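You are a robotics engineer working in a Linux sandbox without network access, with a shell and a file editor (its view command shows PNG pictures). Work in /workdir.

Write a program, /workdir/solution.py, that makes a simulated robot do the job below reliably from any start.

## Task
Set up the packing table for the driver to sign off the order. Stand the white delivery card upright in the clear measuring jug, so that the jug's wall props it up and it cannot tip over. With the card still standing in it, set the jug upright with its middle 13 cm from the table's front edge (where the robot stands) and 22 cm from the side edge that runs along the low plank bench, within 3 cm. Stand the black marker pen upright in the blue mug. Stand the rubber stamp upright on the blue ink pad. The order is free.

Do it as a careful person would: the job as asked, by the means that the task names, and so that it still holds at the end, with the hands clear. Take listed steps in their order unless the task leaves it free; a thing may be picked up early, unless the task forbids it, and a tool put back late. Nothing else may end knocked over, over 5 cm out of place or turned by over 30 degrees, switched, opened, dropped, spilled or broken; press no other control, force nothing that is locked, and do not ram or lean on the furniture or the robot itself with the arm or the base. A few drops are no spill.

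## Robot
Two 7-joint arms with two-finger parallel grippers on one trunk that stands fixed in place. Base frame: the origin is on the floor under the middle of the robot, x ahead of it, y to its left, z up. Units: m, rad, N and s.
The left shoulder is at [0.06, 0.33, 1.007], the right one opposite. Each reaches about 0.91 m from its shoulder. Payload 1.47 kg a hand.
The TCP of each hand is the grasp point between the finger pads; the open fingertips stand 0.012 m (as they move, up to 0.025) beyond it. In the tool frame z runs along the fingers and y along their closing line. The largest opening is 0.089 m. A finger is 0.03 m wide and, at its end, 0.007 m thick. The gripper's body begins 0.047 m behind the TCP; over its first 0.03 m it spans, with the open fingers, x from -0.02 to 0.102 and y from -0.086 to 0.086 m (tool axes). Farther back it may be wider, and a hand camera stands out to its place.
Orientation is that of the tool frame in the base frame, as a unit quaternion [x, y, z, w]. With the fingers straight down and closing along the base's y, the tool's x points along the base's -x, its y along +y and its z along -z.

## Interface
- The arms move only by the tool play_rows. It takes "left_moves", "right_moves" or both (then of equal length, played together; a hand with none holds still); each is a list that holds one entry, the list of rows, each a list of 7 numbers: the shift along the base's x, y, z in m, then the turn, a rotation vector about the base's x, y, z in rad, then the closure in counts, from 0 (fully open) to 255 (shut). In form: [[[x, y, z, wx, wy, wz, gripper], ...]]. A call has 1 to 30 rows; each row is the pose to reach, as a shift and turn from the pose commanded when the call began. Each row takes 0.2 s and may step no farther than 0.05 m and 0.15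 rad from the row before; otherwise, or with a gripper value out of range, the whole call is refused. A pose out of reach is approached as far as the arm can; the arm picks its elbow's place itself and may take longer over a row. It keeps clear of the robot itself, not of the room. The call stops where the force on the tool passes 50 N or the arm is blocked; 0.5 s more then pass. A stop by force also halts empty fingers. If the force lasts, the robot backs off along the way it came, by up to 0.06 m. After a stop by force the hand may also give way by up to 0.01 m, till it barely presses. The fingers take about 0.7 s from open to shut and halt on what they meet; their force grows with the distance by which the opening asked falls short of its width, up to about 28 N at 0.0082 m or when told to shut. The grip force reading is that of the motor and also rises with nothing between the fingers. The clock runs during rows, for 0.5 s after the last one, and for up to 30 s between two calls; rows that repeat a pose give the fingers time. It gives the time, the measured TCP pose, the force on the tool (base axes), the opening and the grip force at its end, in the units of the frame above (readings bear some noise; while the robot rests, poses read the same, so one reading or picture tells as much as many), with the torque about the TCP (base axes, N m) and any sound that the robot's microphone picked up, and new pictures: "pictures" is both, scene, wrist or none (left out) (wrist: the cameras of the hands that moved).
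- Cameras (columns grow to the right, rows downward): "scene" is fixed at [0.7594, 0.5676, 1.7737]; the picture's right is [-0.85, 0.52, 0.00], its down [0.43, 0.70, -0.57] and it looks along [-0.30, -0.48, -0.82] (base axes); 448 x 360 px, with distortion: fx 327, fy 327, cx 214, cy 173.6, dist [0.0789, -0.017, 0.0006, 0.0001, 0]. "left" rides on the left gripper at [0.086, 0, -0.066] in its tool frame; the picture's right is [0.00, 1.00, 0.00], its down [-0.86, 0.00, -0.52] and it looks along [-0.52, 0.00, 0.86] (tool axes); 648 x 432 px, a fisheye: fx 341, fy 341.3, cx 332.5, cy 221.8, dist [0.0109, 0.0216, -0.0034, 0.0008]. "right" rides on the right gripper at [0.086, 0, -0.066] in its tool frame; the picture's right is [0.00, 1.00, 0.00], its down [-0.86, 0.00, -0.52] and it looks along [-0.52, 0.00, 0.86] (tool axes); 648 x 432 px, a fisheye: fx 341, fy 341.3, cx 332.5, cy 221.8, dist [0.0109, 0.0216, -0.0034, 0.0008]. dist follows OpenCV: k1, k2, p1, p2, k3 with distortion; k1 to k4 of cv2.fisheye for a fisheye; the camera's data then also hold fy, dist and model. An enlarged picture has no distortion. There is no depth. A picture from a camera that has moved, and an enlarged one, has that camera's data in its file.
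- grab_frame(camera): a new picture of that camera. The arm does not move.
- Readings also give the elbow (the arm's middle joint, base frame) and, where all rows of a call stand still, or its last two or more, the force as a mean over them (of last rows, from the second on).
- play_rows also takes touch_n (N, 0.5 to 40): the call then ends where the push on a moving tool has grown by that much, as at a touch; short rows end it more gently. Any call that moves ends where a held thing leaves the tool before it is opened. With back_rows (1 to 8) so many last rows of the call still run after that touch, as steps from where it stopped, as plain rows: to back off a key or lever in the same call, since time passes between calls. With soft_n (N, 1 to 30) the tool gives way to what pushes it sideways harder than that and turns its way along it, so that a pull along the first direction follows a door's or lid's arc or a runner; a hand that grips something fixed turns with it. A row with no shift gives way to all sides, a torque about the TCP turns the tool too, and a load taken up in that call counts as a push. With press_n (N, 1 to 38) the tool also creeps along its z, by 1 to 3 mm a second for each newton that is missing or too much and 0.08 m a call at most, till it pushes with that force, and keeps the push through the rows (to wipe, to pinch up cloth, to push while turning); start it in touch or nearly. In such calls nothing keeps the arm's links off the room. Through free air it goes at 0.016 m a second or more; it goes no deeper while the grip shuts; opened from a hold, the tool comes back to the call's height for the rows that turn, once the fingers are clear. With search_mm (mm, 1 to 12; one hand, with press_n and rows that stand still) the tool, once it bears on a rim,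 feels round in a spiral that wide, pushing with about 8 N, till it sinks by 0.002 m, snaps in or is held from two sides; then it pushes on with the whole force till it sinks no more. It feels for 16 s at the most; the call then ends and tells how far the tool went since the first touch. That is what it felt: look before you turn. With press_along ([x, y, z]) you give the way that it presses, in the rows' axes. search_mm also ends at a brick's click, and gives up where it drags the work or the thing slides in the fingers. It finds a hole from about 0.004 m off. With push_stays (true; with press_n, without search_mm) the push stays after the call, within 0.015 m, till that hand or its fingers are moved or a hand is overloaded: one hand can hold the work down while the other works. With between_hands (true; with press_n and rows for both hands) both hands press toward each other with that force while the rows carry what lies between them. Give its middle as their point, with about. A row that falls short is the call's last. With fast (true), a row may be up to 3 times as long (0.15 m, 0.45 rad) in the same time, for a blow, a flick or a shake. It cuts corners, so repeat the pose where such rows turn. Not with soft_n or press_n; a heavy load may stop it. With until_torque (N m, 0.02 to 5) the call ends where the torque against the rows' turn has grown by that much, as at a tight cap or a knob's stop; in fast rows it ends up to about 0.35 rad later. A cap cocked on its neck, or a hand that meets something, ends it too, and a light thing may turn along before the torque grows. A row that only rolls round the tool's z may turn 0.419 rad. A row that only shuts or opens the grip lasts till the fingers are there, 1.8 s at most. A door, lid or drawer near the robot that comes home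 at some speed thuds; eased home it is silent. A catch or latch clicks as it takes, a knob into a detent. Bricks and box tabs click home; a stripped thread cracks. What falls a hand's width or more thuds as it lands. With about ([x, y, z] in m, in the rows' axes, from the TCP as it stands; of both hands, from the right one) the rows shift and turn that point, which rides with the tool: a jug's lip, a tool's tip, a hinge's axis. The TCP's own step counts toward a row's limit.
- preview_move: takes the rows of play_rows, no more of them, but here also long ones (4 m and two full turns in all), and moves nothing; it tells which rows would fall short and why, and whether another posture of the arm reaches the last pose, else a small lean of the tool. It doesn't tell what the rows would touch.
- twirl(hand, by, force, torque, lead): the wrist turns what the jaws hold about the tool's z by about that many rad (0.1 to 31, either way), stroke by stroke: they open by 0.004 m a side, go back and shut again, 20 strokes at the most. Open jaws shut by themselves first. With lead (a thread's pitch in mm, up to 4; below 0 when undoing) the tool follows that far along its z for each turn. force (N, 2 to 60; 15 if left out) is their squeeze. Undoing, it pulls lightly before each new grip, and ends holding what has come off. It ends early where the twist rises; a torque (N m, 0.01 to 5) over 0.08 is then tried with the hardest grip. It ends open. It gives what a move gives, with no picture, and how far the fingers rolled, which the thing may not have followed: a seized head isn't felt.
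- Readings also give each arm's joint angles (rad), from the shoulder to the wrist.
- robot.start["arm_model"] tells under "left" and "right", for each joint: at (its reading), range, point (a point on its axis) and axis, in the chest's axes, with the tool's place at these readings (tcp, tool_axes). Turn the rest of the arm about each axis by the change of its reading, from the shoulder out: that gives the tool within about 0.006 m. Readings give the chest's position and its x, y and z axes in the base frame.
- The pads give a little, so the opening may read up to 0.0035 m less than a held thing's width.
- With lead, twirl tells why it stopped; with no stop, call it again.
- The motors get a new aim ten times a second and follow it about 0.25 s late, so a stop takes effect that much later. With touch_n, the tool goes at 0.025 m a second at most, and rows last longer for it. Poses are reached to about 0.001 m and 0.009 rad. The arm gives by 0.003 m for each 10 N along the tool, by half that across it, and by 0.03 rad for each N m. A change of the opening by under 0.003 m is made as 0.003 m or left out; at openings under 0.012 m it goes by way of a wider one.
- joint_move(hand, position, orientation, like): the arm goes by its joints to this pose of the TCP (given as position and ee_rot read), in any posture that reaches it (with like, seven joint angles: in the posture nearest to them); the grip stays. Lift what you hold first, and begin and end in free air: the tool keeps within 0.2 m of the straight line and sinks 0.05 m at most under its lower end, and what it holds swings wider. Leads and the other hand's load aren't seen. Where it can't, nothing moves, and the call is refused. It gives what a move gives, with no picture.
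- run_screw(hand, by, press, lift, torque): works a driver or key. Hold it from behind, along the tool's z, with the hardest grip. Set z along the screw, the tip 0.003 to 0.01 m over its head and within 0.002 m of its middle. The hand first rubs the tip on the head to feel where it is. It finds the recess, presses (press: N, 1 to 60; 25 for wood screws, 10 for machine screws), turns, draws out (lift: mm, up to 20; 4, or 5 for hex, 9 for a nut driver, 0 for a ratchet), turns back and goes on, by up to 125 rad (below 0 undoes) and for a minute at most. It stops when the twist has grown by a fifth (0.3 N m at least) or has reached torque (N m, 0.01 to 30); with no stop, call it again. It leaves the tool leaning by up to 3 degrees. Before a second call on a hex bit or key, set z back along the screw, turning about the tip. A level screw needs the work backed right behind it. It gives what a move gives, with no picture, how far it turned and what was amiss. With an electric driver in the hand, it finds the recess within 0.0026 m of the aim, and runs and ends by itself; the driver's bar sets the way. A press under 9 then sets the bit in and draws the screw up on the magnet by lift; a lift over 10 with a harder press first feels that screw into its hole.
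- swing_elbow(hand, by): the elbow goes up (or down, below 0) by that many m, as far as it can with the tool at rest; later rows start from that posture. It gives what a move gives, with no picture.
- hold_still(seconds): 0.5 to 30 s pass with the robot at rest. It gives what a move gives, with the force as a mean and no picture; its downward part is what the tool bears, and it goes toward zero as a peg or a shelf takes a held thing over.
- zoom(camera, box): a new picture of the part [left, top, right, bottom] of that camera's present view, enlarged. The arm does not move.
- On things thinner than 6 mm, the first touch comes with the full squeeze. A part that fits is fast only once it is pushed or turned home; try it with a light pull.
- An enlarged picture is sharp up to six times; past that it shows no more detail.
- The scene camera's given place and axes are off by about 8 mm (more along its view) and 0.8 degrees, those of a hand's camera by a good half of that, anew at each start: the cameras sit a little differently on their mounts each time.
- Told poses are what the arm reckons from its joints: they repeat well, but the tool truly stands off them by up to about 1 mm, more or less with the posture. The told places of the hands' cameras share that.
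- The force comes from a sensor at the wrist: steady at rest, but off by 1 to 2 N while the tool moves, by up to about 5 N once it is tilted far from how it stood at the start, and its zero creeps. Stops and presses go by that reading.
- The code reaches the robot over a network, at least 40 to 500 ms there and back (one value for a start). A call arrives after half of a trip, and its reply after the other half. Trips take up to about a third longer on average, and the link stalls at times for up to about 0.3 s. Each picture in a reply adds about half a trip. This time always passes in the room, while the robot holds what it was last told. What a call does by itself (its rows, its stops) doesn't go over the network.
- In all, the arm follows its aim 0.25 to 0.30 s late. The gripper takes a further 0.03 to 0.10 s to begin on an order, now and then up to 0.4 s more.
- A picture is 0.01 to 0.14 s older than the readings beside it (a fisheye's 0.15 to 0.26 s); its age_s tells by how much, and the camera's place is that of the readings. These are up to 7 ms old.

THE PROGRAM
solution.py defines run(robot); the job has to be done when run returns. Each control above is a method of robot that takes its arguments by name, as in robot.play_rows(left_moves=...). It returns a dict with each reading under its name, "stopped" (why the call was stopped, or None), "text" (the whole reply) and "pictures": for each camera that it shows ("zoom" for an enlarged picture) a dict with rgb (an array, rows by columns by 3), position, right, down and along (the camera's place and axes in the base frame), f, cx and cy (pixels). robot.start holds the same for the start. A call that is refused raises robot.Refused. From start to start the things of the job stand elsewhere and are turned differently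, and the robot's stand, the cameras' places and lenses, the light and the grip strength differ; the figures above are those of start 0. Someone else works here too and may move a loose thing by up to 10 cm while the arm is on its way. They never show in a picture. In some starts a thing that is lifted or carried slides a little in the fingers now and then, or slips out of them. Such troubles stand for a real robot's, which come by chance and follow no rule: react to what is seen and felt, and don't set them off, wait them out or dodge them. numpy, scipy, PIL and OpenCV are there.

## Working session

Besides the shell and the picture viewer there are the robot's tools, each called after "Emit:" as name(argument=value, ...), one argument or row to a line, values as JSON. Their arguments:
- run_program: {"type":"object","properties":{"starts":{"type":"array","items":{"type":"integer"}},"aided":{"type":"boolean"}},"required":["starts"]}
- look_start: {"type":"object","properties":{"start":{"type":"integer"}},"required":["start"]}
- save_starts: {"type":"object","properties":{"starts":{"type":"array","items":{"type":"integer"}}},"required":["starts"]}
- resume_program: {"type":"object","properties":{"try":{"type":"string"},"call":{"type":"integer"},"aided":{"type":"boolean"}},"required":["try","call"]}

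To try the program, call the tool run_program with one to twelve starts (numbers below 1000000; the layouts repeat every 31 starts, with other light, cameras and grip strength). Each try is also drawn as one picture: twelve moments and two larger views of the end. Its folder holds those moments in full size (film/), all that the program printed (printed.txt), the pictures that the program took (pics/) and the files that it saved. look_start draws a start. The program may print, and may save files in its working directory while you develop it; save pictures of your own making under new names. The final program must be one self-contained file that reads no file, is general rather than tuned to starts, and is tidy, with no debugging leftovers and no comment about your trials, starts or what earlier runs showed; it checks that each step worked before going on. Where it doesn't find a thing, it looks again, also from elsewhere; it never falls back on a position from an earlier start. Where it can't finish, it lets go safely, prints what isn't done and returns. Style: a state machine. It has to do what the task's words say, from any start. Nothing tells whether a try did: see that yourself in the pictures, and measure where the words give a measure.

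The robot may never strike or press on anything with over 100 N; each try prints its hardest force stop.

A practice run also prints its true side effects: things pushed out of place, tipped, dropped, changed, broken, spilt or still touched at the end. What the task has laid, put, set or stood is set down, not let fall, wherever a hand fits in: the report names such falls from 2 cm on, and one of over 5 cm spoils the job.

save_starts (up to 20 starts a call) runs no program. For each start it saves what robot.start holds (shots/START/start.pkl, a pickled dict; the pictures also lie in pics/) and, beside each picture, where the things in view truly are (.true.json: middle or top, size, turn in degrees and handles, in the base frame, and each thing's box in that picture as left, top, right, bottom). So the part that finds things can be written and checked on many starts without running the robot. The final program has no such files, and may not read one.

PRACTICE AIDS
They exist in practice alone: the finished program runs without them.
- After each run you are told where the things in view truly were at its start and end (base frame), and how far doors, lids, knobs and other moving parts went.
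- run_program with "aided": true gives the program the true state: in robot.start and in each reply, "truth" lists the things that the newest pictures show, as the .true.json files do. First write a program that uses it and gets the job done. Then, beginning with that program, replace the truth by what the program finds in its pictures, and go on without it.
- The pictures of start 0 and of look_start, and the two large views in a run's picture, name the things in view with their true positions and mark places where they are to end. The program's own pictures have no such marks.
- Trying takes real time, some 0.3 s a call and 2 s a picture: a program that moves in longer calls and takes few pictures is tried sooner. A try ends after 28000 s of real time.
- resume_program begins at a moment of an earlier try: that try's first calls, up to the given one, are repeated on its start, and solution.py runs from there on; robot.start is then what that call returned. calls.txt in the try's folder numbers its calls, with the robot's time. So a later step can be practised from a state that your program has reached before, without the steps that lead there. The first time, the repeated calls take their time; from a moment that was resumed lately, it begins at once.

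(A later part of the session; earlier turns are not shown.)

```bash
cd /workdir; cat src/c_arm.py; sed -n 1,330p src/d_job.py
```

```text
# -------------------------------------------------------------------------------------------------------- arms

class Arm:
    """One arm: its kinematics, its moves and its camera."""

    def __init__(self, robot, side, room):
        self.robot, self.side, self.room = robot, side, room
        model, chest = robot.start["arm_model"][side], np.array(robot.start["chest position"])
        self.zero, self.limits = np.array(model["at"]), np.array(model["range"])
        self.points, self.axes = np.array(model["point"]) + chest, unit(model["axis"])
        self.tool = pose(model["tcp"] + chest, Rotation.from_matrix(np.transpose(model["tool_axes"])).as_matrix())
        self.shoulder = self.points[1]
        self.stretch = norm(self.points[3] - self.shoulder) + norm(self.points[5] - self.points[3])
        self.other = None            # the other arm
        self.mount = np.eye(4)       # the camera's true pose in its told frame
        self.opening = OPEN          # as commanded
        self.load = None             # the name of what the hand holds
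        self.hold = None             # the load's pose in the tool frame
        self.origin = None           # the tool pose at which the load was taken
        self.read(robot.start)

    def read(self, reply):
        self.pose = pose(reply[self.side + "_position"], Rotation.from_quat(reply[self.side + "_ee_rot"]).as_matrix())
        self.width = reply[self.side + "_gripper_width"]

    def forward(self, joints):
        """Tool poses, joint places and joint axes for rows of joint angles."""
        chain = np.tile(np.eye(4), (len(joints), 1, 1))
        places, axes = np.zeros((2, len(joints), 7, 3))
        for i in range(7):
            places[:, i] = chain[:, :3, :3] @ self.points[i] + chain[:, :3, 3]
            axes[:, i] = chain[:, :3, :3] @ self.axes[i]
            chain[:, :3, :3] = chain[:, :3, :3] @ turn(np.outer(joints[:, i] - self.zero[i], self.axes[i]))
            chain[:, :3, 3] = places[:, i] - chain[:, :3, :3] @ self.points[i]
        return chain @ self.tool, places, axes

    def solve(self, poses):
        """Elbow-up joint angles for an array of poses, and the slack (rad) that is left to the joints at each."""
        shape, goals = np.shape(poses)[:-2], np.reshape(poses, (-1, 4, 4))
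        wrist = goals[:, :3, 3] - 0.25 * goals[:, :3, 2] - self.shoulder
        joints = np.tile([0, 0.4, 0, 1.6, 0, 1.2, 0], (len(goals), 1))
        joints[:, 0] = bearing(wrist.T) * self.axes[0, 2]
        free = [0, 1, 3, 4, 5]
        for _ in range(22):
            tool, places, axes = self.forward(joints)
            miss = np.hstack([goals[:, :3, 3] - tool[:, :3, 3], 0.2 * (goals[:, :3, 2] - tool[:, :3, 2])])
            slopes = np.dstack([np.cross(axes, tool[:, None, :3, 3] - places),
                                0.2 * np.cross(axes, tool[:, None, :3, 2])])[:, free]
            step = np.linalg.solve(slopes @ slopes.swapaxes(1, 2) + 2e-4 * np.eye(5), slopes @ miss[..., None])[..., 0]
            joints[:, free] += step / np.maximum(1, np.abs(step).max(1, keepdims=True) / 0.3)
            joints[:, 5] = np.maximum(joints[:, 5], 0.05)
        tool, places, axes = self.forward(joints)
        has, wants = tool[:, :3, 0], goals[:, :3, 0]
        joints[:, 6] = np.arctan2((np.cross(has, wants) * axes[:, 6]).sum(1), (has * wants).sum(1))
        slack = np.min([(joints - self.limits[:, 0]).min(1), (self.limits[:, 1] - joints).min(1), joints[:, 5],
                        15 * (self.stretch - norm(places[:, 5] - self.shoulder, axis=1))], axis=0)
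        slack[norm(miss, axis=1) > 0.002] = -1
        return joints.reshape(*shape, 7), slack.reshape(shape)

    def slack(self, ways):
        """The least slack along each way (a series of poses); below zero where the wrist would have to flip."""
        joints, slack = self.solve(ways)
        flips = (np.abs(np.diff(joints, axis=1)) > 2.5).any((1, 2))
        return np.where(flips, -1, slack.min(1))

    def play(self, poses, **options):
        """Runs the poses as rows. Returns whether the robot stopped them early."""
        poses, closure = list(poses), 255 * (1 - self.opening / OPEN)
        while poses:
            rows = []
            while poses and len(rows) < 30 and (not rows or norm(rows[-1][3:6]) < 2.6):
                goal = poses.pop(0)
                rows.append([*(goal[:3, 3] - self.pose[:3, 3]), *turn_between(self.pose, goal), closure])
            reply = self.robot.play_rows(**{self.side + "_moves": [np.array(rows).tolist()]}, **options)
            self.read(reply)
            if self.load and self.width < 0.4 * GRIP_WIDTHS[self.load][0]:
                name, self.load = self.load, None
                self.room.note_fall(name, self.pose @ self.hold)
                raise Setback(f"the {name} slipped out of the fingers")
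            if reply["stopped"] or (poses and apart(self.pose, goal)[0] > 0.008):
                return True
        return False

    def glide(self, *poses, speed=1.0, settle=2, **options):
        """Goes through the poses, easing in and out. Returns whether the robot stopped early."""
        way = [self.pose, *poses]
        lengths = [max(shift / 0.042, angle / 0.13, 1e-6) / speed for shift, angle in map(apart, way, way[1:])]
        count = int(np.ceil(sum(lengths))) + 2
        pace = np.minimum(3, np.minimum(np.arange(count) + 1, count - np.arange(count)))
        marks = np.interp(np.cumsum(pace) / pace.sum() * sum(lengths), np.cumsum([0] + lengths), range(len(way)))
        legs = np.minimum(marks.astype(int), len(way) - 2)
        rows = [blend(way[leg], way[leg + 1], mark - leg) for leg, mark in zip(legs, marks)]
        return self.play(rows + [way[-1]] * settle, **options)

    def move(self, *poses, **options):
        """Goes through the poses and makes sure that the hand has arrived."""
        stopped = self.glide(*poses, **options)
        shift, angle = apart(self.pose, poses[-1])
        if shift > 0.006 or angle > 0.05:
            raise Setback(f"the {self.side} hand " + ("met something" if stopped else "fell short"))

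    def lower(self, depth, force=2.0):
        """Goes slowly down until the hand feels a touch. Returns whether it did."""
        return self.glide(shifted(self.pose, -UP * depth), speed=0.07, settle=0, touch_n=force)

    def grip(self, opening):
        self.opening = opening
        self.play([self.pose] * 2)

    def view(self, target=None, radius=None):
        """A picture from the hand's camera: the whole of it, or the part within a radius of a target, enlarged."""
        if target is None:
            return View(self.robot.grab_frame(camera=self.side)["pictures"][self.side], self)
        whole = self.robot.start["pictures"][self.side]
        eye = self.pose @ pose(CAMERA_PLACE, turn([0, -CAMERA_PITCH, 0]) @ turn(UP * pi / 2))
        seen = placed(inv(eye), target)
        middle, half = pixels(whole, seen), whole["f"] * np.arctan(radius / norm(seen))
        box = np.clip([middle - half, middle + half], 0, whole["rgb"].shape[1::-1])
        reply = self.robot.zoom(camera=self.side, box=box.round().astype(int).ravel().tolist())
        return View(reply["pictures"]["zoom"], self)

    def find_load(self, views):
        """Measures how the load has slid and turned between the pads. Returns whether it was seen."""
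        pads = self.pose @ pose(axes=turn([pi / 2, 0, 0]))
        x, y = lattice([-0.024, -0.024], [0.024, 0.024], 0.006).T[..., None]
        expected = self.pose @ self.hold
        guesses = pads @ planar(x, y, radians(range(-32, 33, 4))) @ inv(pads) @ expected
        planes = [pads[:3, :3]] + [np.roll(self.pose[:3, :3], -1, 1)] * (self.load == "stamp")    # a knob can roll
        found, score = fit(self.load, views, guesses, 0.004, planes, expected)
        if score > 0.3:
            self.hold = inv(self.pose) @ found
        return score > 0.3


# -------------------------------------------------------------------------------------------------------- room

# The solid parts of each thing as upright prisms: the two ends of a line in its frame, a radius and a height.
PRISMS = {
    "card": [((-0.035, 0), (0.035, 0), 0.044, 0.001)],
    "jug": [((0, 0), (0, 0), JUG_RIM, JUG_HEIGHT), ((JUG_RIM + 0.012, 0), (0.091, 0), 0.012, JUG_HEIGHT - 0.006)],
    "pen": [((-0.06, 0), (0.06, 0), 0.011, 0.011)],
    "mug": [((0, 0), (0, 0), MUG_RADIUS, MUG_HEIGHT), ((MUG_RADIUS + 0.008, 0), (0.07, 0), 0.008, MUG_HEIGHT - 0.005)],
    "stamp": [((0, 0), (0, 0), KNOB_RADIUS, KNOB_HEIGHT + KNOB_RADIUS), ((-0.02, 0), (0.02, 0), 0.019, STAMP_BLOCK[2])],
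    "pad": [((-0.025, 0), (0.025, 0), 0.04, 0.002), ((-0.025, PAD_LID), (0.025, PAD_LID), 0.04, 0.002)],
}
# Points on the things that get carried, and the least and greatest opening at which the fingers hold them.
BODIES = {
    "card": lattice([-CARD_LENGTH / 2, -CARD_WIDTH / 2, 0], [CARD_LENGTH / 2, CARD_WIDTH / 2, 0], 0.026),
    "jug": np.vstack([ring(JUG_BASE, 0), ring(JUG_RIM, JUG_HEIGHT / 2), ring(JUG_RIM, JUG_HEIGHT), [[0.1, 0, 0.04]]]),
    "pen": lattice([-PEN_LENGTH / 2, -0.007, -0.007], [PEN_LENGTH / 2, 0.007, 0.007], 0.025),
    "stamp": lattice([-0.031, -0.016, 0], [0.031, 0.016, STAMP_BLOCK[2]]),
}
GRIP_WIDTHS = {"card": (0.001, 0.005), "jug": (0.014, 0.028), "pen": (0.012, 0.024), "stamp": (0.024, 0.036)}

# How each thing is searched for: the reach of the search, the turns to try and the least agreement of a find.
SEARCHES = {
    "card": (0.012, range(0, 180, 15), 0.75),
    "jug": (0.005, [0], 0.42),
    "pen": (0.008, range(0, 360, 20), 0.57),
    "mug": (0.007, [0], 0.48),
    "stamp": (0.007, range(0, 360, 30), 0.48),
    "pad": (0.012, range(0, 360, 20), 0.62),
}
# The least agreement where a thing is looked at again from close by, past the fingers.
CLOSE_LOOKS = {"card": 0.68, "jug": 0.42, "pen": 0.3, "stamp": 0.32, "pad": 0.55}
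# Points about which a find is turned, to tell the pen's cap from its tail and the ink from the lid.
PIVOTS = {"pen": [(0, 0, 0), (np.mean(PEN_BARREL), 0, 0)], "pad": [(0, 0, 0), (0, PAD_LID / 2, 0)]}
# The ways in which each thing can rest on the table; a fallen stamp lies on a side or on an end of its block.
RESTS = {
    "card": [pose(UP * CARD_THICKNESS / 2)],
    "jug": [pose()],
    "pen": [pose(UP * PEN_RADIUS)],
    "mug": [pose()],
    "stamp": [pose(), pose([0, 0.039, 0.016], turn([pi / 2, 0, 0])), pose([-0.03, 0, 0.034], turn([0, 1.87, 0]))],
    "pad": [pose(UP * PAD_HEIGHT)],
}
# What stands in a vessel: the vessel, the height of its floor, the thing's length and the turns that put either of
# its ends down.
STANDS = {"card": ("jug", JUG_FLOOR, CARD_LENGTH, [0]), "pen": ("mug", MUG_FLOOR, PEN_LENGTH, [0, pi])}


class Room:
    """Where the table and the things on it were last seen."""

    def __init__(self):
        self.table = None
        self.things = {}

    def on_table(self, x, y, angle=0.0, height=0.0):
        return shifted(self.table @ planar(x, y, angle), UP * height)

    def spot(self, place):
        """A place in the table's frame."""
        return placed(inv(self.table), place)

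    def over_pad(self, places, inset=0.0):
        if "pad" not in self.things:
            return False
        offsets = np.abs(placed(inv(self.things["pad"]), places)[..., :2])
        return (offsets < np.array([PAD_LENGTH, PAD_WIDTH]) / 2 - inset).all(-1)

    def find_table(self, views):
        """Fits the front edge and the edge along the bench. Returns whether they were seen."""
        if self.table is None:
            x, y = lattice([0.3, -0.85], [0.75, -0.35], 0.02).T[..., None]
            guesses = pose(UP * TABLE_HEIGHT) @ planar(x, y, np.linspace(-0.15, 0.15, 9))
        else:
            guesses = self.table @ planar(*lattice([-0.04, -0.04], [0.04, 0.04], 0.01).T, 0)
        table, score = fit("table", views, guesses, 0.012)
        if score > 0.5:
            self.table = table
        return score > 0.5

    def note(self, name, found, score, least):
        if score > least:
            self.things[name] = found
        return score > least

    def note_fall(self, name, held):
        """Until it is seen again, a thing that slipped is taken to rest right under where it was held."""
        local = inv(self.table) @ held
        self.things[name] = self.on_table(*local[:2, 3], bearing(local[:3, 0])) @ RESTS[name][0]

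    def find(self, name, views, centre=None, radius=0.13):
        """Searches round a place, or all over the work area, for a thing at rest. Returns whether it was seen."""
        reach, turns, least = SEARCHES[name]
        area = WORK_AREA if centre is None else self.spot(centre)[:2] + [[-radius], [radius]]
        x, y = lattice(*area, 1.6 * reach).T[..., None]
        grounds = self.table @ planar(x, y, radians(turns))
        if name == "stamp":
            grounds[..., 2, 3] += PAD_HEIGHT * self.over_pad(grounds[..., :3, 3])
        finds = [fit(name, views, grounds @ rest, reach) for rest in RESTS[name]]
        found = max(finds, key=lambda find: find[1] + 0.1 * find[0][2, 2])[0]
        spun = np.concatenate([planar(x, y, radians(range(0, 360, 6))) @ planar(-x, -y, 0) @ found
                               for x, y, _ in placed(found, PIVOTS.get(name, [(0, 0, 0)]))])
        return self.note(name, *fit(name, views, spun, 0.003), least)

    def find_near(self, name, views):
        """Refines the pose of a thing that should be where it was: on its ground, or in space if there are several
        views. Returns whether it was seen there."""
        before = self.things[name]
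        guesses = [shifted(before, shift) for shift in lattice([-0.01, -0.01, 0], [0.01, 0.01, 0], 0.004)]
        planes = SPACE if len(views) > 1 else LEVEL
        return self.note(name, *fit(name, views, guesses, 0.004, planes, before), CLOSE_LOOKS[name])

    def find_inside(self, name, views):
        """Searches for the card leaning in the jug or the pen in the mug. Returns whether it was seen there."""
        vessel, floor, length, ends = STANDS[name]
        guesses = [[leaning(self.things[vessel], offset, azimuth, lean, floor, length) @ planar(0, 0, end)
                    for offset in np.linspace(-0.024, 0.024, 7)]
                   for azimuth, lean, end in product(radians(range(0, 360, 12)), radians(range(2, 33, 5)), ends)]
        found, score = fit(name, views, [fit(name, views, guesses, 0.005)[0]], 0.003, SPACE)
        within = norm(found[:2, 3] - self.things[vessel][:2, 3]) < 0.04
        return self.note(name, found, score * within, 0.4)

    def table_gap(self, points):
        """The least distance of each set of points from the table, the stock on it and the crates on the bench."""
        x, y, z = np.moveaxis(placed(inv(self.table), points), -1, 0)
        top = np.maximum(-x, z)
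        stock = np.maximum(STOCK_LINE - x, z - STOCK_HEIGHT)
        crates = np.maximum(np.maximum(-x, y), z - 0.12)
        return np.minimum(top, np.minimum(stock, crates)).min(-1)

    def things_gap(self, points, skip=(), hollow=None):
        """The least distance of each set of points from the things; the hollow one counts by its wall alone."""
        gap = np.ones(points.shape[:-2])
        for name, where in self.things.items():
            if name in skip:
                continue
            upright = where[2, 2] > 0.9
            local = placed(inv(where), points) if upright else points - where[:3, 3]
            for index, (start, end, radius, height) in enumerate(PRISMS[name] if upright else []):
                span, offset = np.subtract(end, start), local[..., :2] - start
                along = np.clip(offset @ span / (span @ span + 1e-9), 0, 1)
                beside = norm(offset - along[..., None] * span, axis=-1) - radius
                if name == hollow and index == 0:
                    beside = np.abs(beside + 0.002) - 0.002
                gap = np.minimum(gap, np.maximum(beside, local[..., 2] - height).min(-1))
            if not upright:
                body = placed(where, BODIES[name][::3]) - where[:3, 3]
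                gap = np.minimum(gap, norm(local[..., None, :] - body, axis=-1).min((-1, -2)) - 0.015)
        return gap

    def hand_gap(self, poses, opening, skip=(), hollow=None):
        """The clearance of the hand along each way; only its blades may come down to the table."""
        blades, rest = (placed(np.asarray(poses), part) for part in hand_points(opening))
        gap = self.things_gap(np.concatenate([blades, rest], -2), skip, hollow)
        return np.minimum(gap, self.table_gap(rest)).min(-1)


def best_plan(slack, gap, cost, least_gap=0.004):
    """The index of the plan with the most slack and clearance for its cost; None if no plan will do."""
    merit = np.minimum(slack, 0.5) + 25 * np.minimum(gap, 0.025) - np.asarray(cost)
    merit[(slack < 0.1) | (gap < least_gap)] = -np.inf
    return int(merit.argmax()) if np.isfinite(merit).any() else None


def leaning(vessel, foot_offset, azimuth, lean, floor, length, spin=0.0):
    """The pose of a card or pen with its -x end on a vessel's floor, leaning toward the azimuth."""
    axes = turn(UP * azimuth) @ turn([0, lean - pi / 2, 0]) @ turn([spin, 0, 0])
    return pose(vessel[:3, 3] + foot_offset * heading(azimuth) + floor * UP + axes[:, 0] * length / 2, axes)


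# --------------------------------------------------------------------------------------------------------- job

class State(Enum):
    FIND_TABLE = auto()
    SURVEY = auto()
    CHOOSE = auto()
    SLIDE_CARD = auto()
    PICK_CARD = auto()
    STAND_CARD = auto()
    RIGHT_CARD = auto()
    PICK_JUG = auto()
    SET_JUG = auto()
    PICK_STAMP = auto()
    SET_STAMP = auto()
    RIGHT_STAMP = auto()
    PICK_PEN = auto()
    STAND_PEN = auto()
    CHECK = auto()
    RECOVER = auto()
    RELEASE = auto()
    INSPECT = auto()
    RETIRE = auto()
    REPORT = auto()


# The four parts of the job in the order of work: the state that begins each, and what it asks for.
TASKS = {
    "card": (State.SLIDE_CARD, "the delivery card standing in the jug"),
    "jug": (State.PICK_JUG, "the jug at its place"),
    "stamp": (State.PICK_STAMP, "the stamp standing on the ink pad"),
    "pen": (State.PICK_PEN, "the marker pen standing in the mug"),
}
# Where a setback leads from the states that do not hand over to RECOVER.
FALLBACKS = {State.FIND_TABLE: State.REPORT, State.SURVEY: State.SURVEY, State.RECOVER: State.RELEASE,
             State.RELEASE: State.CHOOSE, State.RETIRE: State.REPORT}
ATTEMPTS, ATTEMPTS_IN_A_ROW = 8, 4
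CARD_ANGLE, CARD_INSET = radians(-10), 0.021    # how the card is to lie over the front edge, in the table's frame
CARD_BITE = 0.021                               # how far the fingertips reach onto the card
PEN_BITE = 0.052                                # how far from the pen's middle they take hold of it
CARD_LEAN = radians(22)                         # the most that the card is left to lean in the jug


class Job:
    """The state machine. Each state is the method of its name, which returns the next state or raises a Setback."""

    def __init__(self, robot):
        self.robot = robot
        self.room = Room()
        self.left, self.right = Arm(robot, "left", self.room), Arm(robot, "right", self.room)
        self.left.other, self.right.other = self.right, self.left
        self.first_views = [View(robot.start["pictures"][arm.side], arm) for arm in (self.left, self.right)]
        self.task, self.arm, self.goal = None, self.right, None
        self.done, self.inspected, self.attempts = set(), set(), dict.fromkeys(TASKS, 0)
        self.surveys = self.strokes = 0

    def run(self):
        state = State.FIND_TABLE
        while state:
            try:
                state = getattr(self, state.name.lower())()
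            except (Setback, self.robot.Refused) as trouble:
                print(f"{state.name}: {trouble}")
                state = FALLBACKS.get(state, State.RECOVER)

    # ---- getting about

    def neighbour_gap(self, arm, points):
        """The least distance of each set of points from the other hand and what it holds."""
        other = arm.other
        spine = lattice([0.02, 0, -0.3], [0.02, 0, 0.1 if other.load else 0], 0.05)
        return norm(points[..., None, :] - placed(other.pose, spine), axis=-1).min((-1, -2)) - 0.08

    def clearance(self, arm, ways, load_weight=1):
        """The least distance of the hand and its load from everything else along each way."""
        room = self.room
        hand = placed(ways, np.vstack(hand_points(arm.opening)))
        gaps = [room.things_gap(hand), room.table_gap(hand), self.neighbour_gap(arm, hand[..., ::4, :])]
        if arm.load:
            load = placed(ways @ arm.hold, BODIES[arm.load])
            gaps += [load_weight * room.things_gap(load), load_weight * room.table_gap(load)]
        return np.min(gaps, axis=(0, 2))

    def travel(self, arm, goal):
        """Takes the hand to the goal, no higher than it takes to keep it and its load clear of everything.

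        The way is straight for a load that has to stay level; otherwise it follows the joints.
        """
        level = arm.load in ("jug", "stamp") and (arm.pose @ arm.hold)[2, 2] > 0.9
        lifts = np.array(list(product([0, 0.025, 0.05, 0.08, 0.12, 0.165], [0, 0.025, 0.06, 0.12])))
        ends = np.array([[shifted(arm.pose, UP * a), shifted(goal, UP * b)] for a, b in lifts])
        if level:
            ways = np.array([line(a, b, 14) for a, b in ends])
        else:
            joints = arm.solve(ends)[0]
            ways = np.array([arm.forward(np.linspace(a, b, 14))[0] for a, b in joints])
            ways[:, 0], ways[:, -1] = ends[:, 0], ends[:, 1]
        gap = self.clearance(arm, ways, 3 if level else 1)
        slack = np.where(lifts[:, 0] > 0, arm.slack(ways), arm.slack(ways[:, 1:]))
        index = best_plan(slack + 0.08, gap - 0.005, 1.5 * lifts.sum(1), least_gap=0.0)
        if index is None:
            raise Setback(f"no clear way for the {arm.side} hand")
        arm.move(*ways[index], goal, speed=0.35 if level else 0.6 if arm.load else 1.0)

    def park(self, arm):
        side = np.sign(arm.shoulder[1])
        goal = pose(arm.shoulder + [0.27, 0.1 * side, 0.14], aim(0.3 * side, 0.4))
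        if norm(arm.pose[:3, 3] - goal[:3, 3]) > 0.02:
            self.travel(arm, goal)

    def work_with(self, arm):
        self.arm = arm
        self.park(arm.other)

    def nearest_arm(self, *names):
        return min(self.left, self.right,
                   key=lambda arm: max(norm(self.room.things[name][:3, 3] - arm.shoulder) for name in names))

    # ---- looking

    def face(self, arm, target, distance, azimuths, slants):
        """Points the hand's camera at a target, toward one of the azimuths and slanted from straight down."""
        options = list(product(azimuths, slants, [distance, distance + 0.05]))
        poses = []
        for azimuth, slant, length in options:
            axes = aim(azimuth, CAMERA_PITCH + slant - radians(8))
            poses.append([pose(target - length * aim(azimuth, slant)[:, 2] - axes @ CAMERA_PLACE, axes)])
        poses = np.array(poses)
        costs = [0.25 * abs(azimuth - azimuths[0]) + 0.6 * abs(slant - slants[0]) + 2 * length
                 for azimuth, slant, length in options]
        index = best_plan(arm.slack(poses), self.clearance(arm, poses) - 0.02, costs)
        if index is None:
            raise Setback(f"the {arm.side} camera cannot be brought into place")
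        self.travel(arm, poses[index, 0])

    def look_down(self, arm, target, distance=0.28, swing=0.0, slant=0.0):
        """Brings the camera over a target, as nearly straight above it as the arm allows."""
        azimuth = bearing(target - arm.shoulder) + swing
        self.face(arm, target, distance, azimuth + radians([0, -25, 25, -50, 50]),
                  slant + radians([0, 10, 20, 30, 40]))

    def sweep(self, swing=0.0):
        """Pictures of the whole work area from both hands."""
        views = []
        for arm, places in ((self.right, (0.12, 0.37, 0.62)), (self.left, (0.68, 0.9, 1.1))):
            self.work_with(arm)
            if arm.load:
                continue
            arm.opening = OPEN
            for y, twist in zip(places, (-0.5, 0.0, 0.5)):
                self.look_down(arm, self.room.on_table(0.13, y)[:3, 3], 0.38, twist + swing)
                views.append(arm.view())
        return views

    def glimpses(self, name, arm=None, slant=0.0):
        """Close pictures of the place where a thing was, each from another side."""
        target = placed(self.room.things[name], [0, 0, 0.06 if name in ("jug", "mug") else 0])
        arm = arm or self.nearest_arm(name)
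        self.work_with(arm)
        arm.opening = OPEN
```

```bash
cd /workdir; sed -n 330,831p src/d_job.py
```

```text
        arm.opening = OPEN
        for swing, extra, distance in ((0, 0, 0.28), (0.8, 0.2, 0.34), (-0.8, 0.2, 0.34)):
            self.look_down(arm, target, distance, swing, slant + extra)
            yield arm.view(target, 0.5 * distance)

    def seek(self, name, arm=None):
        """Looks for a thing where it was, then from other sides, then all over the work area. Returns whether it
        was seen."""
        room = self.room
        for swing in (0.0, 0.4, None):
            if name in room.things:
                centre = room.things[name][:3, 3]
                if any(room.find(name, [view], centre) for view in self.glimpses(name, arm)):
                    return True
                del room.things[name]
            if swing is not None:
                room.find(name, self.sweep(swing))
        return False

    def locate(self, name, arm=None):
        if not self.seek(name, arm):
            raise Setback(f"the {name} is not to be seen")
        return self.room.things[name]

    def confirm(self, name, view, tolerance=0.012):
        """Makes sure that a thing is still where it was seen. Returns its pose in this view."""
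        room = self.room
        before = room.things[name]
        seen = room.find_near(name, [view])
        now, room.things[name] = room.things[name], before
        if not seen or norm(now[:3, 3] - before[:3, 3]) > tolerance:
            raise Setback(f"the {name} is no longer where it was")
        return now

    def holds(self, task):
        """Looks whether a part of the job is as it should be."""
        room = self.room
        if task == "jug":
            return norm(room.spot(placed(self.locate("jug"), JUG_MIDDLE))[:2] - JUG_PLACE) < 0.012
        base = "pad" if task == "stamp" else STANDS[task][0]
        centre = self.locate(base)[:3, 3]
        views = list(self.glimpses(base, slant=0.5))
        if task != "stamp":
            return room.find_inside(task, views)
        if not room.find("stamp", views, centre, 0.06):
            return False
        stamp = room.things["stamp"]
        return stamp[2, 2] > 0.9 and room.over_pad(placed(stamp, BODIES["stamp"]), -0.003).all()

    # ---- taking and letting go

    def take(self, arm, name, approach, grasp, opening, check=True):
        """Comes in on the grasp with a light touch, looks once more and closes the fingers."""
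        self.work_with(arm)
        arm.opening = opening
        self.travel(arm, approach)
        arm.move(grasp, speed=0.3, touch_n=3.0)
        if check:
            self.confirm(name, arm.view())
        arm.grip(0.0)
        least, most = GRIP_WIDTHS[name]
        if not least < arm.width < most:
            arm.grip(opening)
            raise Setback(f"the fingers did not close on the {name}")
        arm.load, arm.hold, arm.origin = name, inv(grasp) @ self.room.things.pop(name), arm.pose

    def bring_in(self, arm):
        """Brings the load in from the table's edge, as far as there is room, before it is raised any higher."""
        inset = self.room.spot((arm.pose @ arm.hold)[:3, 3])[0]
        shifts = np.linspace(0, max(0, 0.12 - inset), 6)
        ways = np.array([line(arm.pose, shifted(arm.pose, shift * self.room.table[:3, 0]), 5) for shift in shifts])
        index = best_plan(arm.slack(ways), self.clearance(arm, ways[:, 1:]), -8 * shifts, 0.01)
        if index:
            arm.move(ways[index, -1], speed=0.5)

    def let_go(self, arm, opening):
        name, arm.load = arm.load, None
        self.room.things[name] = arm.pose @ arm.hold
        arm.grip(opening)

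    def withdraw(self, arm, distance=0.07):
        arm.glide(backed(arm.pose, distance), speed=0.5)

    def set_down(self, arm, goal):
        """Lowers the load onto its place by touch."""
        touched = arm.glide(shifted(goal, UP * 0.012), speed=0.3, touch_n=3.0) or arm.lower(0.03)
        if not touched or apart(arm.pose, goal)[0] > 0.02:
            raise Setback(f"the {arm.load} found no footing where it should")

    # ---- states

    def find_table(self):
        """Finds the table in the first pictures, or else in further ones from elsewhere."""
        room, views = self.room, self.first_views
        for arm in (self.right, self.left):
            if room.find_table(views):
                return State.SURVEY
            arm.move(shifted(arm.pose, [0.08, 0.1 * np.sign(arm.shoulder[1]), 0]))
            views.append(arm.view())
        if not room.find_table(views):
            raise Setback("the table is not to be seen")
        return State.SURVEY

    def survey(self):
        """Tunes the cameras on the table's top and finds the things."""
        room = self.room
        self.surveys += 1
        if self.surveys > ATTEMPTS_IN_A_ROW:
            return State.RETIRE
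        views = self.sweep()
        for _ in range(2):
            calibrate(self.first_views + views, room.table)
        room.find_table(views)
        for name in reversed(PRISMS):
            room.find(name, views)
        return State.CHOOSE

    def choose(self):
        """Begins the first part of the job that is still open; one that keeps failing waits for the others."""
        waiting = [task for task in TASKS if task not in self.done and self.attempts[task] < ATTEMPTS]
        if not waiting:
            return State.INSPECT
        self.task = min(waiting, key=lambda task: self.attempts[task] // ATTEMPTS_IN_A_ROW)
        self.attempts[self.task] += 1
        self.strokes = 0
        return TASKS[self.task][0]

    def slide_card(self):
        """One stroke with the fingertips: turns the card end-on to the front edge, or slides it part way over."""
        arm, room = self.right, self.room
        if "jug" not in room.things:
            self.locate("jug")
        if not self.seek("card", arm):
            return State.CHECK       # it may have slipped into the jug
        card = room.things["card"]
        local = inv(room.table) @ card
        if abs(wrap(bearing(local[:3, 0]) - CARD_ANGLE)) > pi / 2:
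            card = room.things["card"] = card @ planar(0, 0, pi)
            local = inv(room.table) @ card
        askew = abs(bearing(local[:3, 0]) - CARD_ANGLE) > radians(13)
        if not askew and abs(local[0, 3] - CARD_INSET) < 0.008 and self.card_grasp(card) is not None:
            return State.PICK_CARD
        self.strokes += 1
        if self.strokes > 6:
            raise Setback("the card does not follow the fingers")
        opening, start, goal = self.card_stroke(card, askew)
        arm.opening = opening
        self.travel(arm, shifted(start, UP * 0.05))
        arm.move(shifted(start, UP * 0.008), speed=0.3, touch_n=3.0)
        if not arm.lower(0.02):
            raise Setback("the fingertips did not reach the card")
        card = self.confirm("card", arm.view())
        room.table[2, 3] += arm.pose[2, 3] - start[2, 3] - 0.0005
        press = dict(press_n=9.0, press_along=[0, 0, -1])
        arm.play([arm.pose] * 5, **press)
        motion = goal @ inv(card)
        motion[2, 3] = 0
        arm.glide(*[step @ inv(card) @ arm.pose for step in line(card, motion @ card, 5)[1:]], speed=0.2, settle=5,
                  **press)
        room.things["card"] = goal
        arm.glide(shifted(arm.pose, UP * 0.05), speed=0.4)
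        return State.SLIDE_CARD

    def card_stroke(self, card, askew):
        """The opening and the tool pose for a stroke on the card, and the card's pose after it."""
        arm, room = self.right, self.room
        angle = bearing((inv(room.table) @ card)[:3, 0])
        places = room.spot(arm.shoulder)[1] + np.array([0.08, 0.05, 0.11, 0.02, 0.14, 0.17])
        out = (0.0, 0.022, CARD_INSET, angle, [0, pi, pi / 2, -pi / 2])
        turning = (OPEN, 0.0, 0.08, CARD_ANGLE, [pi / 2, -pi / 2])
        dragging = (0.0, 0.0, 0.08, angle, radians(np.arange(0, 360, 45)))
        for opening, offset, inset, final, sides in ([turning, dragging] if askew else [out, dragging]):
            ways, sweeps, goals, costs = [], [], [], []
            for (rank, y), side, tilt in product(enumerate(places), sides, [0.0, 0.35]):
                goal = room.on_table(inset, y, final, CARD_THICKNESS / 2)
                axes = aim(side, tilt)
                corner = axes @ [-0.015 * (tilt > 0), 0, tip_length(opening)]
                touch = pose([offset, 0, CARD_THICKNESS / 2] - corner, axes)
                steps = np.array(line(card, goal, 6))
                length, twist = apart(card, goal)
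                ways.append([shifted(steps[0] @ touch, UP * 0.05), *(steps @ touch)])
                sweeps.append(placed(steps[1:], BODIES["card"]))
                goals.append(goal)
                costs.append(0.03 * rank + tilt + 0.2 * abs(np.sin(side)) + 4 * max(0, 0.1 * twist - length)
                             + (length if final == angle else 0))
            gap = np.minimum(room.hand_gap(ways, opening, ["card"]),
                             room.things_gap(np.array(sweeps), ["card"]).min(1) + 0.01)
            index = best_plan(arm.slack(ways), gap, costs)
            if index is not None:
                return opening, ways[index][1], goals[index]
        raise Setback("no room to slide the card")

    def card_grasp(self, card):
        """A level grasp on the card's overhanging end from which it can also be stood in the jug."""
        arm, room = self.right, self.room
        grasps, ways, costs = [], [], []
        for slant, offset in product(radians([20, 30, 40]), [0.0, 0.012]):
            fingers, camera = heading(-slant), heading(-slant - pi / 2)
            tips = np.array([CARD_BITE - CARD_LENGTH / 2, -offset, 0.0005])
            local = pose(tips - tip_length(0) * fingers, np.column_stack([camera, np.cross(fingers, camera), fingers]))
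            for goal, cost in self.card_stands(arm, inv(local)):
                grasps.append([shifted(card @ local, -0.055 * card[:3, 0]), card @ local])
                ways.append([shifted(goal, UP * JUG_HEIGHT * 1.1), goal])
                costs.append(cost + 0.3 * abs(slant - radians(25)))
        blades = placed(np.array(grasps)[:, 1], hand_points(0.0)[0])
        gap = np.min([room.hand_gap(grasps, 0.035, ["card"]), room.table_gap(blades) + 0.01,
                      room.hand_gap(ways, 0.012, ["card"], "jug") + 0.005], axis=0)
        index = best_plan(np.minimum(arm.slack(grasps), arm.slack(ways)), gap, costs, 0.007)
        return None if index is None else grasps[index]

    def card_stands(self, arm, hold):
        """Tool poses that stand the held card in the jug, just off its middle and leaning outward, with costs."""
        jug = self.room.things["jug"]
        outward = bearing(jug[:3, 3] - arm.shoulder)
        for swing, side in product(radians(np.arange(-75, 76, 15)), [1, -1]):
            lean = leaning(jug, 0.009, outward + swing + side * pi / 2, radians(4), JUG_FLOOR, CARD_LENGTH)
            goals = [lean @ pose(axes=turn(flip)) @ inv(hold) for flip in ([0, 0, pi], [0, pi, 0])]
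            yield max(goals, key=lambda goal: goal[:3, 2] @ heading(outward + swing)), 0.2 * abs(swing)

    def pick_card(self):
        """Takes the card by its faces and lifts it in over the table."""
        arm = self.right
        approach, grasp = self.card_grasp(self.room.things["card"])
        self.take(arm, "card", approach, grasp, 0.035, check=False)
        inward = 0.03 * self.room.table[:3, 0]
        arm.move(shifted(arm.pose, UP * 0.012), shifted(arm.pose, UP * 0.07 + inward), speed=0.4)
        self.bring_in(arm)
        return State.STAND_CARD

    def insert(self, vessel, stands, height, opening):
        """Lowers the held thing into a vessel while the other hand's camera watches both, and lets go."""
        arm, room = self.arm, self.room
        name = arm.load

        def plan(before=None):
            goals, costs = zip(*stands(arm, arm.hold))
            ways = [[shifted(goal, UP * (height + 0.02)), goal] for goal in goals]
            costs = np.add(costs, [0 if before is None else apart(before, goal)[1] for goal in goals])
            index = best_plan(arm.slack(ways), room.hand_gap(ways, opening, hollow=vessel) + 0.005, costs)
            if index is None:
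                raise Setback(f"the {name} cannot be brought into the {vessel}")
            return ways[index]

        above, goal = plan()
        for _ in range(5):
            self.travel(arm, above)
            error = self.watch(arm, vessel)
            above, goal = plan(goal)
            if error > 0.015:
                continue
            self.travel(arm, above)
            blocked = arm.glide(shifted(goal, UP * (height - 0.03)), speed=0.3, touch_n=2.0)
            if not blocked and self.watch(arm, vessel, move=False) < 0.01:
                break
            arm.move(above, speed=0.4)
        else:
            raise Setback(f"the {name} does not line up with the {vessel}")
        self.set_down(arm, goal)
        self.let_go(arm, opening)
        arm.glide(backed(arm.pose, 0.035), shifted(backed(arm.pose, 0.045), UP * 0.05), speed=0.3)
        return State.CHECK

    def watch(self, arm, vessel, move=True):
        """Measures with the other hand's camera how the load sits in the fingers and where the vessel stands.
        Returns how far the load is off sideways from where it was taken to be over the vessel."""
        room, watcher = self.room, arm.other
        load, base = (arm.pose @ arm.hold)[:3, 3], room.things[vessel][:3, 3]
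        target = (load + base + 0.06 * UP) / 2
        across = bearing(arm.pose[:3, 1] * np.sign(arm.pose[:3, 1] @ (target - watcher.shoulder)))
        watcher.opening = OPEN
        for swing, slant, distance in ((0, 50, 0.3), (25, 40, 0.36), (-25, 40, 0.36)):
            if move or swing:
                self.face(watcher, target, distance, across + radians(swing + np.array([0, -20, 20, -40, 40])),
                          radians([slant, slant - 10, slant + 10]))
            views = [watcher.view(target, 0.57 * distance)]
            if arm.find_load(views) and room.find(vessel, views, base):
                return norm((arm.pose @ arm.hold - room.things[vessel])[:2, 3] - (load - base)[:2])
        raise Setback(f"the {arm.load} or the {vessel} is not to be seen")

    def stand_card(self):
        """Stands the card in the jug."""
        return self.insert("jug", self.card_stands, JUG_HEIGHT, 0.012)

    def right_card(self):
        """Straddles the top edge of a card whose foot has slid away, and swings it up against the opposite wall."""
        arm, card, opening = self.nearest_arm("jug"), self.room.things["card"], 0.012
        foot = pose(placed(card, [-CARD_LENGTH / 2, 0, 0]), turn(UP * bearing(card[:3, 0])))
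        leans = np.linspace(np.arccos(card[2, 0]), radians(-3.5), 6)
        tips = CARD_LENGTH * np.column_stack([np.sin(leans), 0 * leans, np.cos(leans)]) - [0.002, 0, 0.0075]
        slants = radians(np.linspace(-12, 12, 6))     # these keep the knuckles off the rim
        ways, costs = [], []
        for side, tilt in product([pi / 2, -pi / 2], radians([0, 10, -10, 20, -20])):
            swing = [foot @ backed(pose(tip, turn([0, slant, 0]) @ aim(side, tilt)), tip_length(opening))
                     for tip, slant in zip(tips, slants)]
            ways.append([shifted(swing[0], UP * 0.055), *swing])
            costs.append(2 * abs(tilt))
        index = best_plan(arm.slack(ways), self.room.hand_gap(ways, opening, ["jug", "card"]), costs)
        if index is None:
            raise Setback("the card's top edge is out of reach")
        above, start, *swing = ways[index]
        self.work_with(arm)
        arm.opening = opening
        self.travel(arm, above)
        self.confirm("jug", arm.view(), 0.004)
        if not arm.glide(start, speed=0.15, touch_n=2.0):
            arm.glide(*swing, speed=0.15, touch_n=3.0)
        arm.move(shifted(arm.pose, UP * 0.055), speed=0.3)
        return State.INSPECT

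    def pick_jug(self):
        """Takes the jug by its handle."""
        arm, room = self.right, self.room
        jug = self.locate("jug", arm)
        angle = bearing((inv(room.table) @ jug)[:3, 0])
        ways, goals, costs = [], [], []
        for tilt, roll, twist in product(radians([0, 15, 30, 45, 60]), [0, pi], radians(range(-90, 91, 15))):
            local = pose(JUG_HANDLE, aim(pi, tilt, roll))
            goal = room.on_table(*JUG_PLACE, angle + twist) @ inv(pose(JUG_MIDDLE))
            ways.append([backed(jug @ local, 0.06), *(np.array(line(jug, goal, 4)) @ local),
                         backed(goal @ local, 0.06)])
            goals.append(goal)
            costs.append(0.15 * abs(twist) + 0.3 * abs(tilt - radians(35)) + 0.1 * roll)
        gap = np.minimum(room.hand_gap(ways, 0.055, ["jug", "card"]),
                         room.things_gap(placed(np.array(goals), BODIES["jug"]), ["jug", "card"]))
        index = best_plan(arm.slack(ways), gap, costs)
        if index is None:
            raise Setback("the jug's handle is out of reach, or its place is not free")
        self.take(arm, "jug", *ways[index][:2], 0.055)
        room.things.pop("card", None)
        self.goal = goals[index]
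        return State.SET_JUG

    def put(self, opening, base=None):
        """Carries the load to its goal, allows for how it has slid in the fingers and sets it down."""
        arm = self.arm
        arm.move(shifted(arm.pose, UP * 0.012), speed=0.2)
        self.travel(arm, shifted(self.goal, UP * 0.014) @ inv(arm.hold))
        view = arm.view()
        if base:
            self.confirm(base, view, 0.008)
        arm.find_load([view])
        self.set_down(arm, self.goal @ inv(arm.hold))
        self.let_go(arm, opening)
        self.withdraw(arm)

    def set_jug(self):
        """Sets the jug down at its place."""
        self.put(0.055)
        return State.CHECK

    def pick_stamp(self):
        """Takes the standing stamp by its knob."""
        room = self.room
        pad = self.locate("pad")
        stamp = self.locate("stamp")
        if stamp[2, 2] < 0.9:
            return State.RIGHT_STAMP
        arm = self.nearest_arm("stamp", "pad")
        ways, costs = [], []
        for side, tilt, twist in product(radians(range(0, 360, 30)), radians([0, 20, 40]), [0, pi]):
            local = backed(pose(KNOB_HEIGHT * UP, aim(side, tilt)), 0.004)
            goal = pad @ planar(0, 0, twist)
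            ways.append([backed(stamp @ local, 0.06), *(np.array(line(stamp, goal, 4)) @ local),
                         backed(goal @ local, 0.06)])
            costs.append(0.3 * tilt + 0.1 * apart(stamp, goal)[1] + 0.25 * abs(np.sin(side)))
        ways = np.array(ways)
        index = best_plan(arm.slack(ways), room.hand_gap(ways[:, [0, 1, -2, -1]], 0.055, ["stamp"]), costs)
        if index is None:
            raise Setback("the stamp's knob is out of reach")
        self.take(arm, "stamp", *ways[index][:2], 0.055)
        self.goal = ways[index][-2] @ arm.hold
        return State.SET_STAMP

    def set_stamp(self):
        """Sets the stamp down on the ink."""
        self.put(0.055, "pad")
        return State.CHECK

    def right_stamp(self):
        """Takes the fallen stamp by its knob, with the fingers slanted along it, and stands it on a free place."""
        room = self.room
        views = list(self.glimpses("stamp"))
        if not (room.find("stamp", views, room.things["stamp"][:3, 3], 0.06) and room.find_near("stamp", views)):
            raise Setback("the fallen stamp cannot be made out")
        stamp, arm = room.things["stamp"], self.nearest_arm("stamp")
        knob = placed(stamp, KNOB_HEIGHT * UP)
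        blades = np.vstack([hand_points(opening)[0] for opening in (0.055, 2 * KNOB_RADIUS)])
        places = lattice([0.06, -0.15], [0.18, 0.15], 0.06) + [0, room.spot(arm.shoulder)[1]]
        plans = []
        for tilt, roll in product(radians([0, 15, 30, 45]), [0, pi]):
            grasp = backed(pose(knob, aim(bearing(stamp[:3, 2]) + pi, tilt, roll)), 0.004)
            grasp = shifted(grasp, UP * max(0, knob[2] - KNOB_RADIUS + 0.002 - placed(grasp, blades)[:, 2].min()))
            local, pick = inv(stamp) @ grasp, [backed(grasp, 0.06), grasp]
            goals = np.array([room.on_table(x, y, radians(angle) - bearing(local[:3, 2]))
                              for (x, y), angle in product(places, range(-60, 61, 20))])
            ways = [[goal @ local, backed(goal @ local, 0.06)] for goal in goals]
            slack = np.minimum(arm.slack([pick]), arm.slack(ways))
            gap = np.minimum(room.hand_gap([pick], 0.055, ["stamp"]), room.hand_gap(ways, 0.055, ["stamp"]))
            gap = np.minimum(gap, room.things_gap(placed(goals, ring(0.04, 0)), ["stamp"]))
            costs = norm(goals[:, :3, 3] - knob, axis=1) - 0.3 * tilt
            plans += [(*plan, pick) for plan in zip(slack, gap, costs, goals)]
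        index = best_plan(*np.array([plan[:3] for plan in plans]).T)
        if index is None:
            raise Setback("the fallen stamp is out of reach")
        self.goal, pick = plans[index][3:]
        self.take(arm, "stamp", *pick, 0.055)
        self.put(0.055)
        return State.PICK_STAMP

    def pen_stands(self, arm, hold):
        """Tool poses that stand the held pen in the mug, just off its middle and leaning outward, with costs."""
        mug = self.room.things["mug"]
        outward = bearing(mug[:3, 3] - arm.shoulder)
        cap_down = placed(inv(hold), [0, 0, 0])[0] < 0
        for swing in radians(np.arange(-100, 101, 20)):
            lean = leaning(mug, 0.004, outward + swing, radians(6), MUG_FLOOR, PEN_LENGTH)
            goals = [lean @ pose(axes=turn([spin, 0, 0]) @ turn(UP * pi * cap_down)) @ inv(hold) for spin in (0, pi)]
            yield max(goals, key=lambda goal: goal[:3, 2] @ heading(outward + swing)), 0.3 * abs(swing)

    def pick_pen(self):
        """Takes the pen near one end with the fingers slanted along it, so that they slant the other way at the mug."""
        room = self.room
        self.locate("mug")
        if not self.seek("pen"):
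            return State.CHECK       # it may have slipped into the mug
        pen = room.things["pen"]
        plans = []
        for arm, end, tilt in product([self.left, self.right], [0, pi], radians([25, 15, 5])):
            axes = aim(end + pi, tilt, pi)
            corner = heading(end) * PEN_BITE + UP * (0.0015 - PEN_RADIUS)
            local = pose(corner - axes @ [0.015, 0, tip_length(2 * PEN_RADIUS)], axes)
            goals, costs = zip(*self.pen_stands(arm, inv(local)))
            ways = [[shifted(goal, UP * (MUG_HEIGHT + 0.02)), goal] for goal in goals]
            grasp = [[shifted(pen @ local, UP * 0.05), pen @ local]]
            slack = np.minimum(arm.slack(grasp), arm.slack(ways))
            gap = np.minimum(room.hand_gap(grasp, 0.045, ["pen"]), room.hand_gap(ways, 0.04, ["pen"], "mug"))
            extra = 0.05 * end + 0.5 * (radians(25) - tilt) + 0.3 * (arm is not self.nearest_arm("mug"))
            plans += [(a, b, c + extra, arm, grasp[0]) for a, b, c in zip(slack, gap, costs)]
        index = best_plan(*np.array([plan[:3] for plan in plans]).T)
        if index is None:
            raise Setback("the pen is out of reach")
        arm, grasp = plans[index][3:]
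        self.take(arm, "pen", *grasp, 0.045)
        arm.move(shifted(arm.pose, UP * 0.025), speed=0.3)
        self.bring_in(arm)
        return State.STAND_PEN

    def stand_pen(self):
        """Stands the pen in the mug."""
        return self.insert("mug", self.pen_stands, MUG_HEIGHT, 0.04)

    def check(self):
        """Counts the present part of the job as done once the camera shows it."""
        if not self.holds(self.task):
            raise Setback(f"not seen: {TASKS[self.task][1]}")
        self.done.add(self.task)
        return State.CHOOSE

    def recover(self):
        """After a setback, takes whatever the working hand still holds back to where it came from."""
        if self.arm.load:
            self.travel(self.arm, shifted(self.arm.origin, UP * 0.03))
        return State.RELEASE

    def release(self):
        """Sets a load down right under the hand, by touch, opens the fingers and draws them back."""
        arm = self.arm
        if arm.load:
            arm.lower(arm.pose[2, 3] - self.room.table[2, 3] + 0.005)
            self.let_go(arm, arm.width + 0.03)
        arm.grip(max(arm.opening, 0.035))
        self.withdraw(arm)
        return State.CHOOSE

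    def inspect(self):
        """Looks at each finished part once more, and takes up again what has not lasted."""
        for task in [task for task in TASKS if task in self.done - self.inspected]:
            self.done.remove(task)
            if not self.holds(task):
                raise Setback(f"no longer seen: {TASKS[task][1]}")
            self.done.add(task)
            if task == "card" and self.room.things[task][2, 0] < np.cos(CARD_LEAN) and self.attempts[task] < ATTEMPTS:
                self.attempts[task] += 1
                return State.RIGHT_CARD
            self.inspected.add(task)
        return State.RETIRE

    def retire(self):
        """Takes both hands clear of the table."""
        self.park(self.arm)
        self.park(self.arm.other)
        return State.REPORT

    def report(self):
        """Prints what is not done, and ends."""
        for name, (_, wanted) in TASKS.items():
            if name not in self.done:
                print("Not done:", wanted)


def run(robot):
    Job(robot).run()
```

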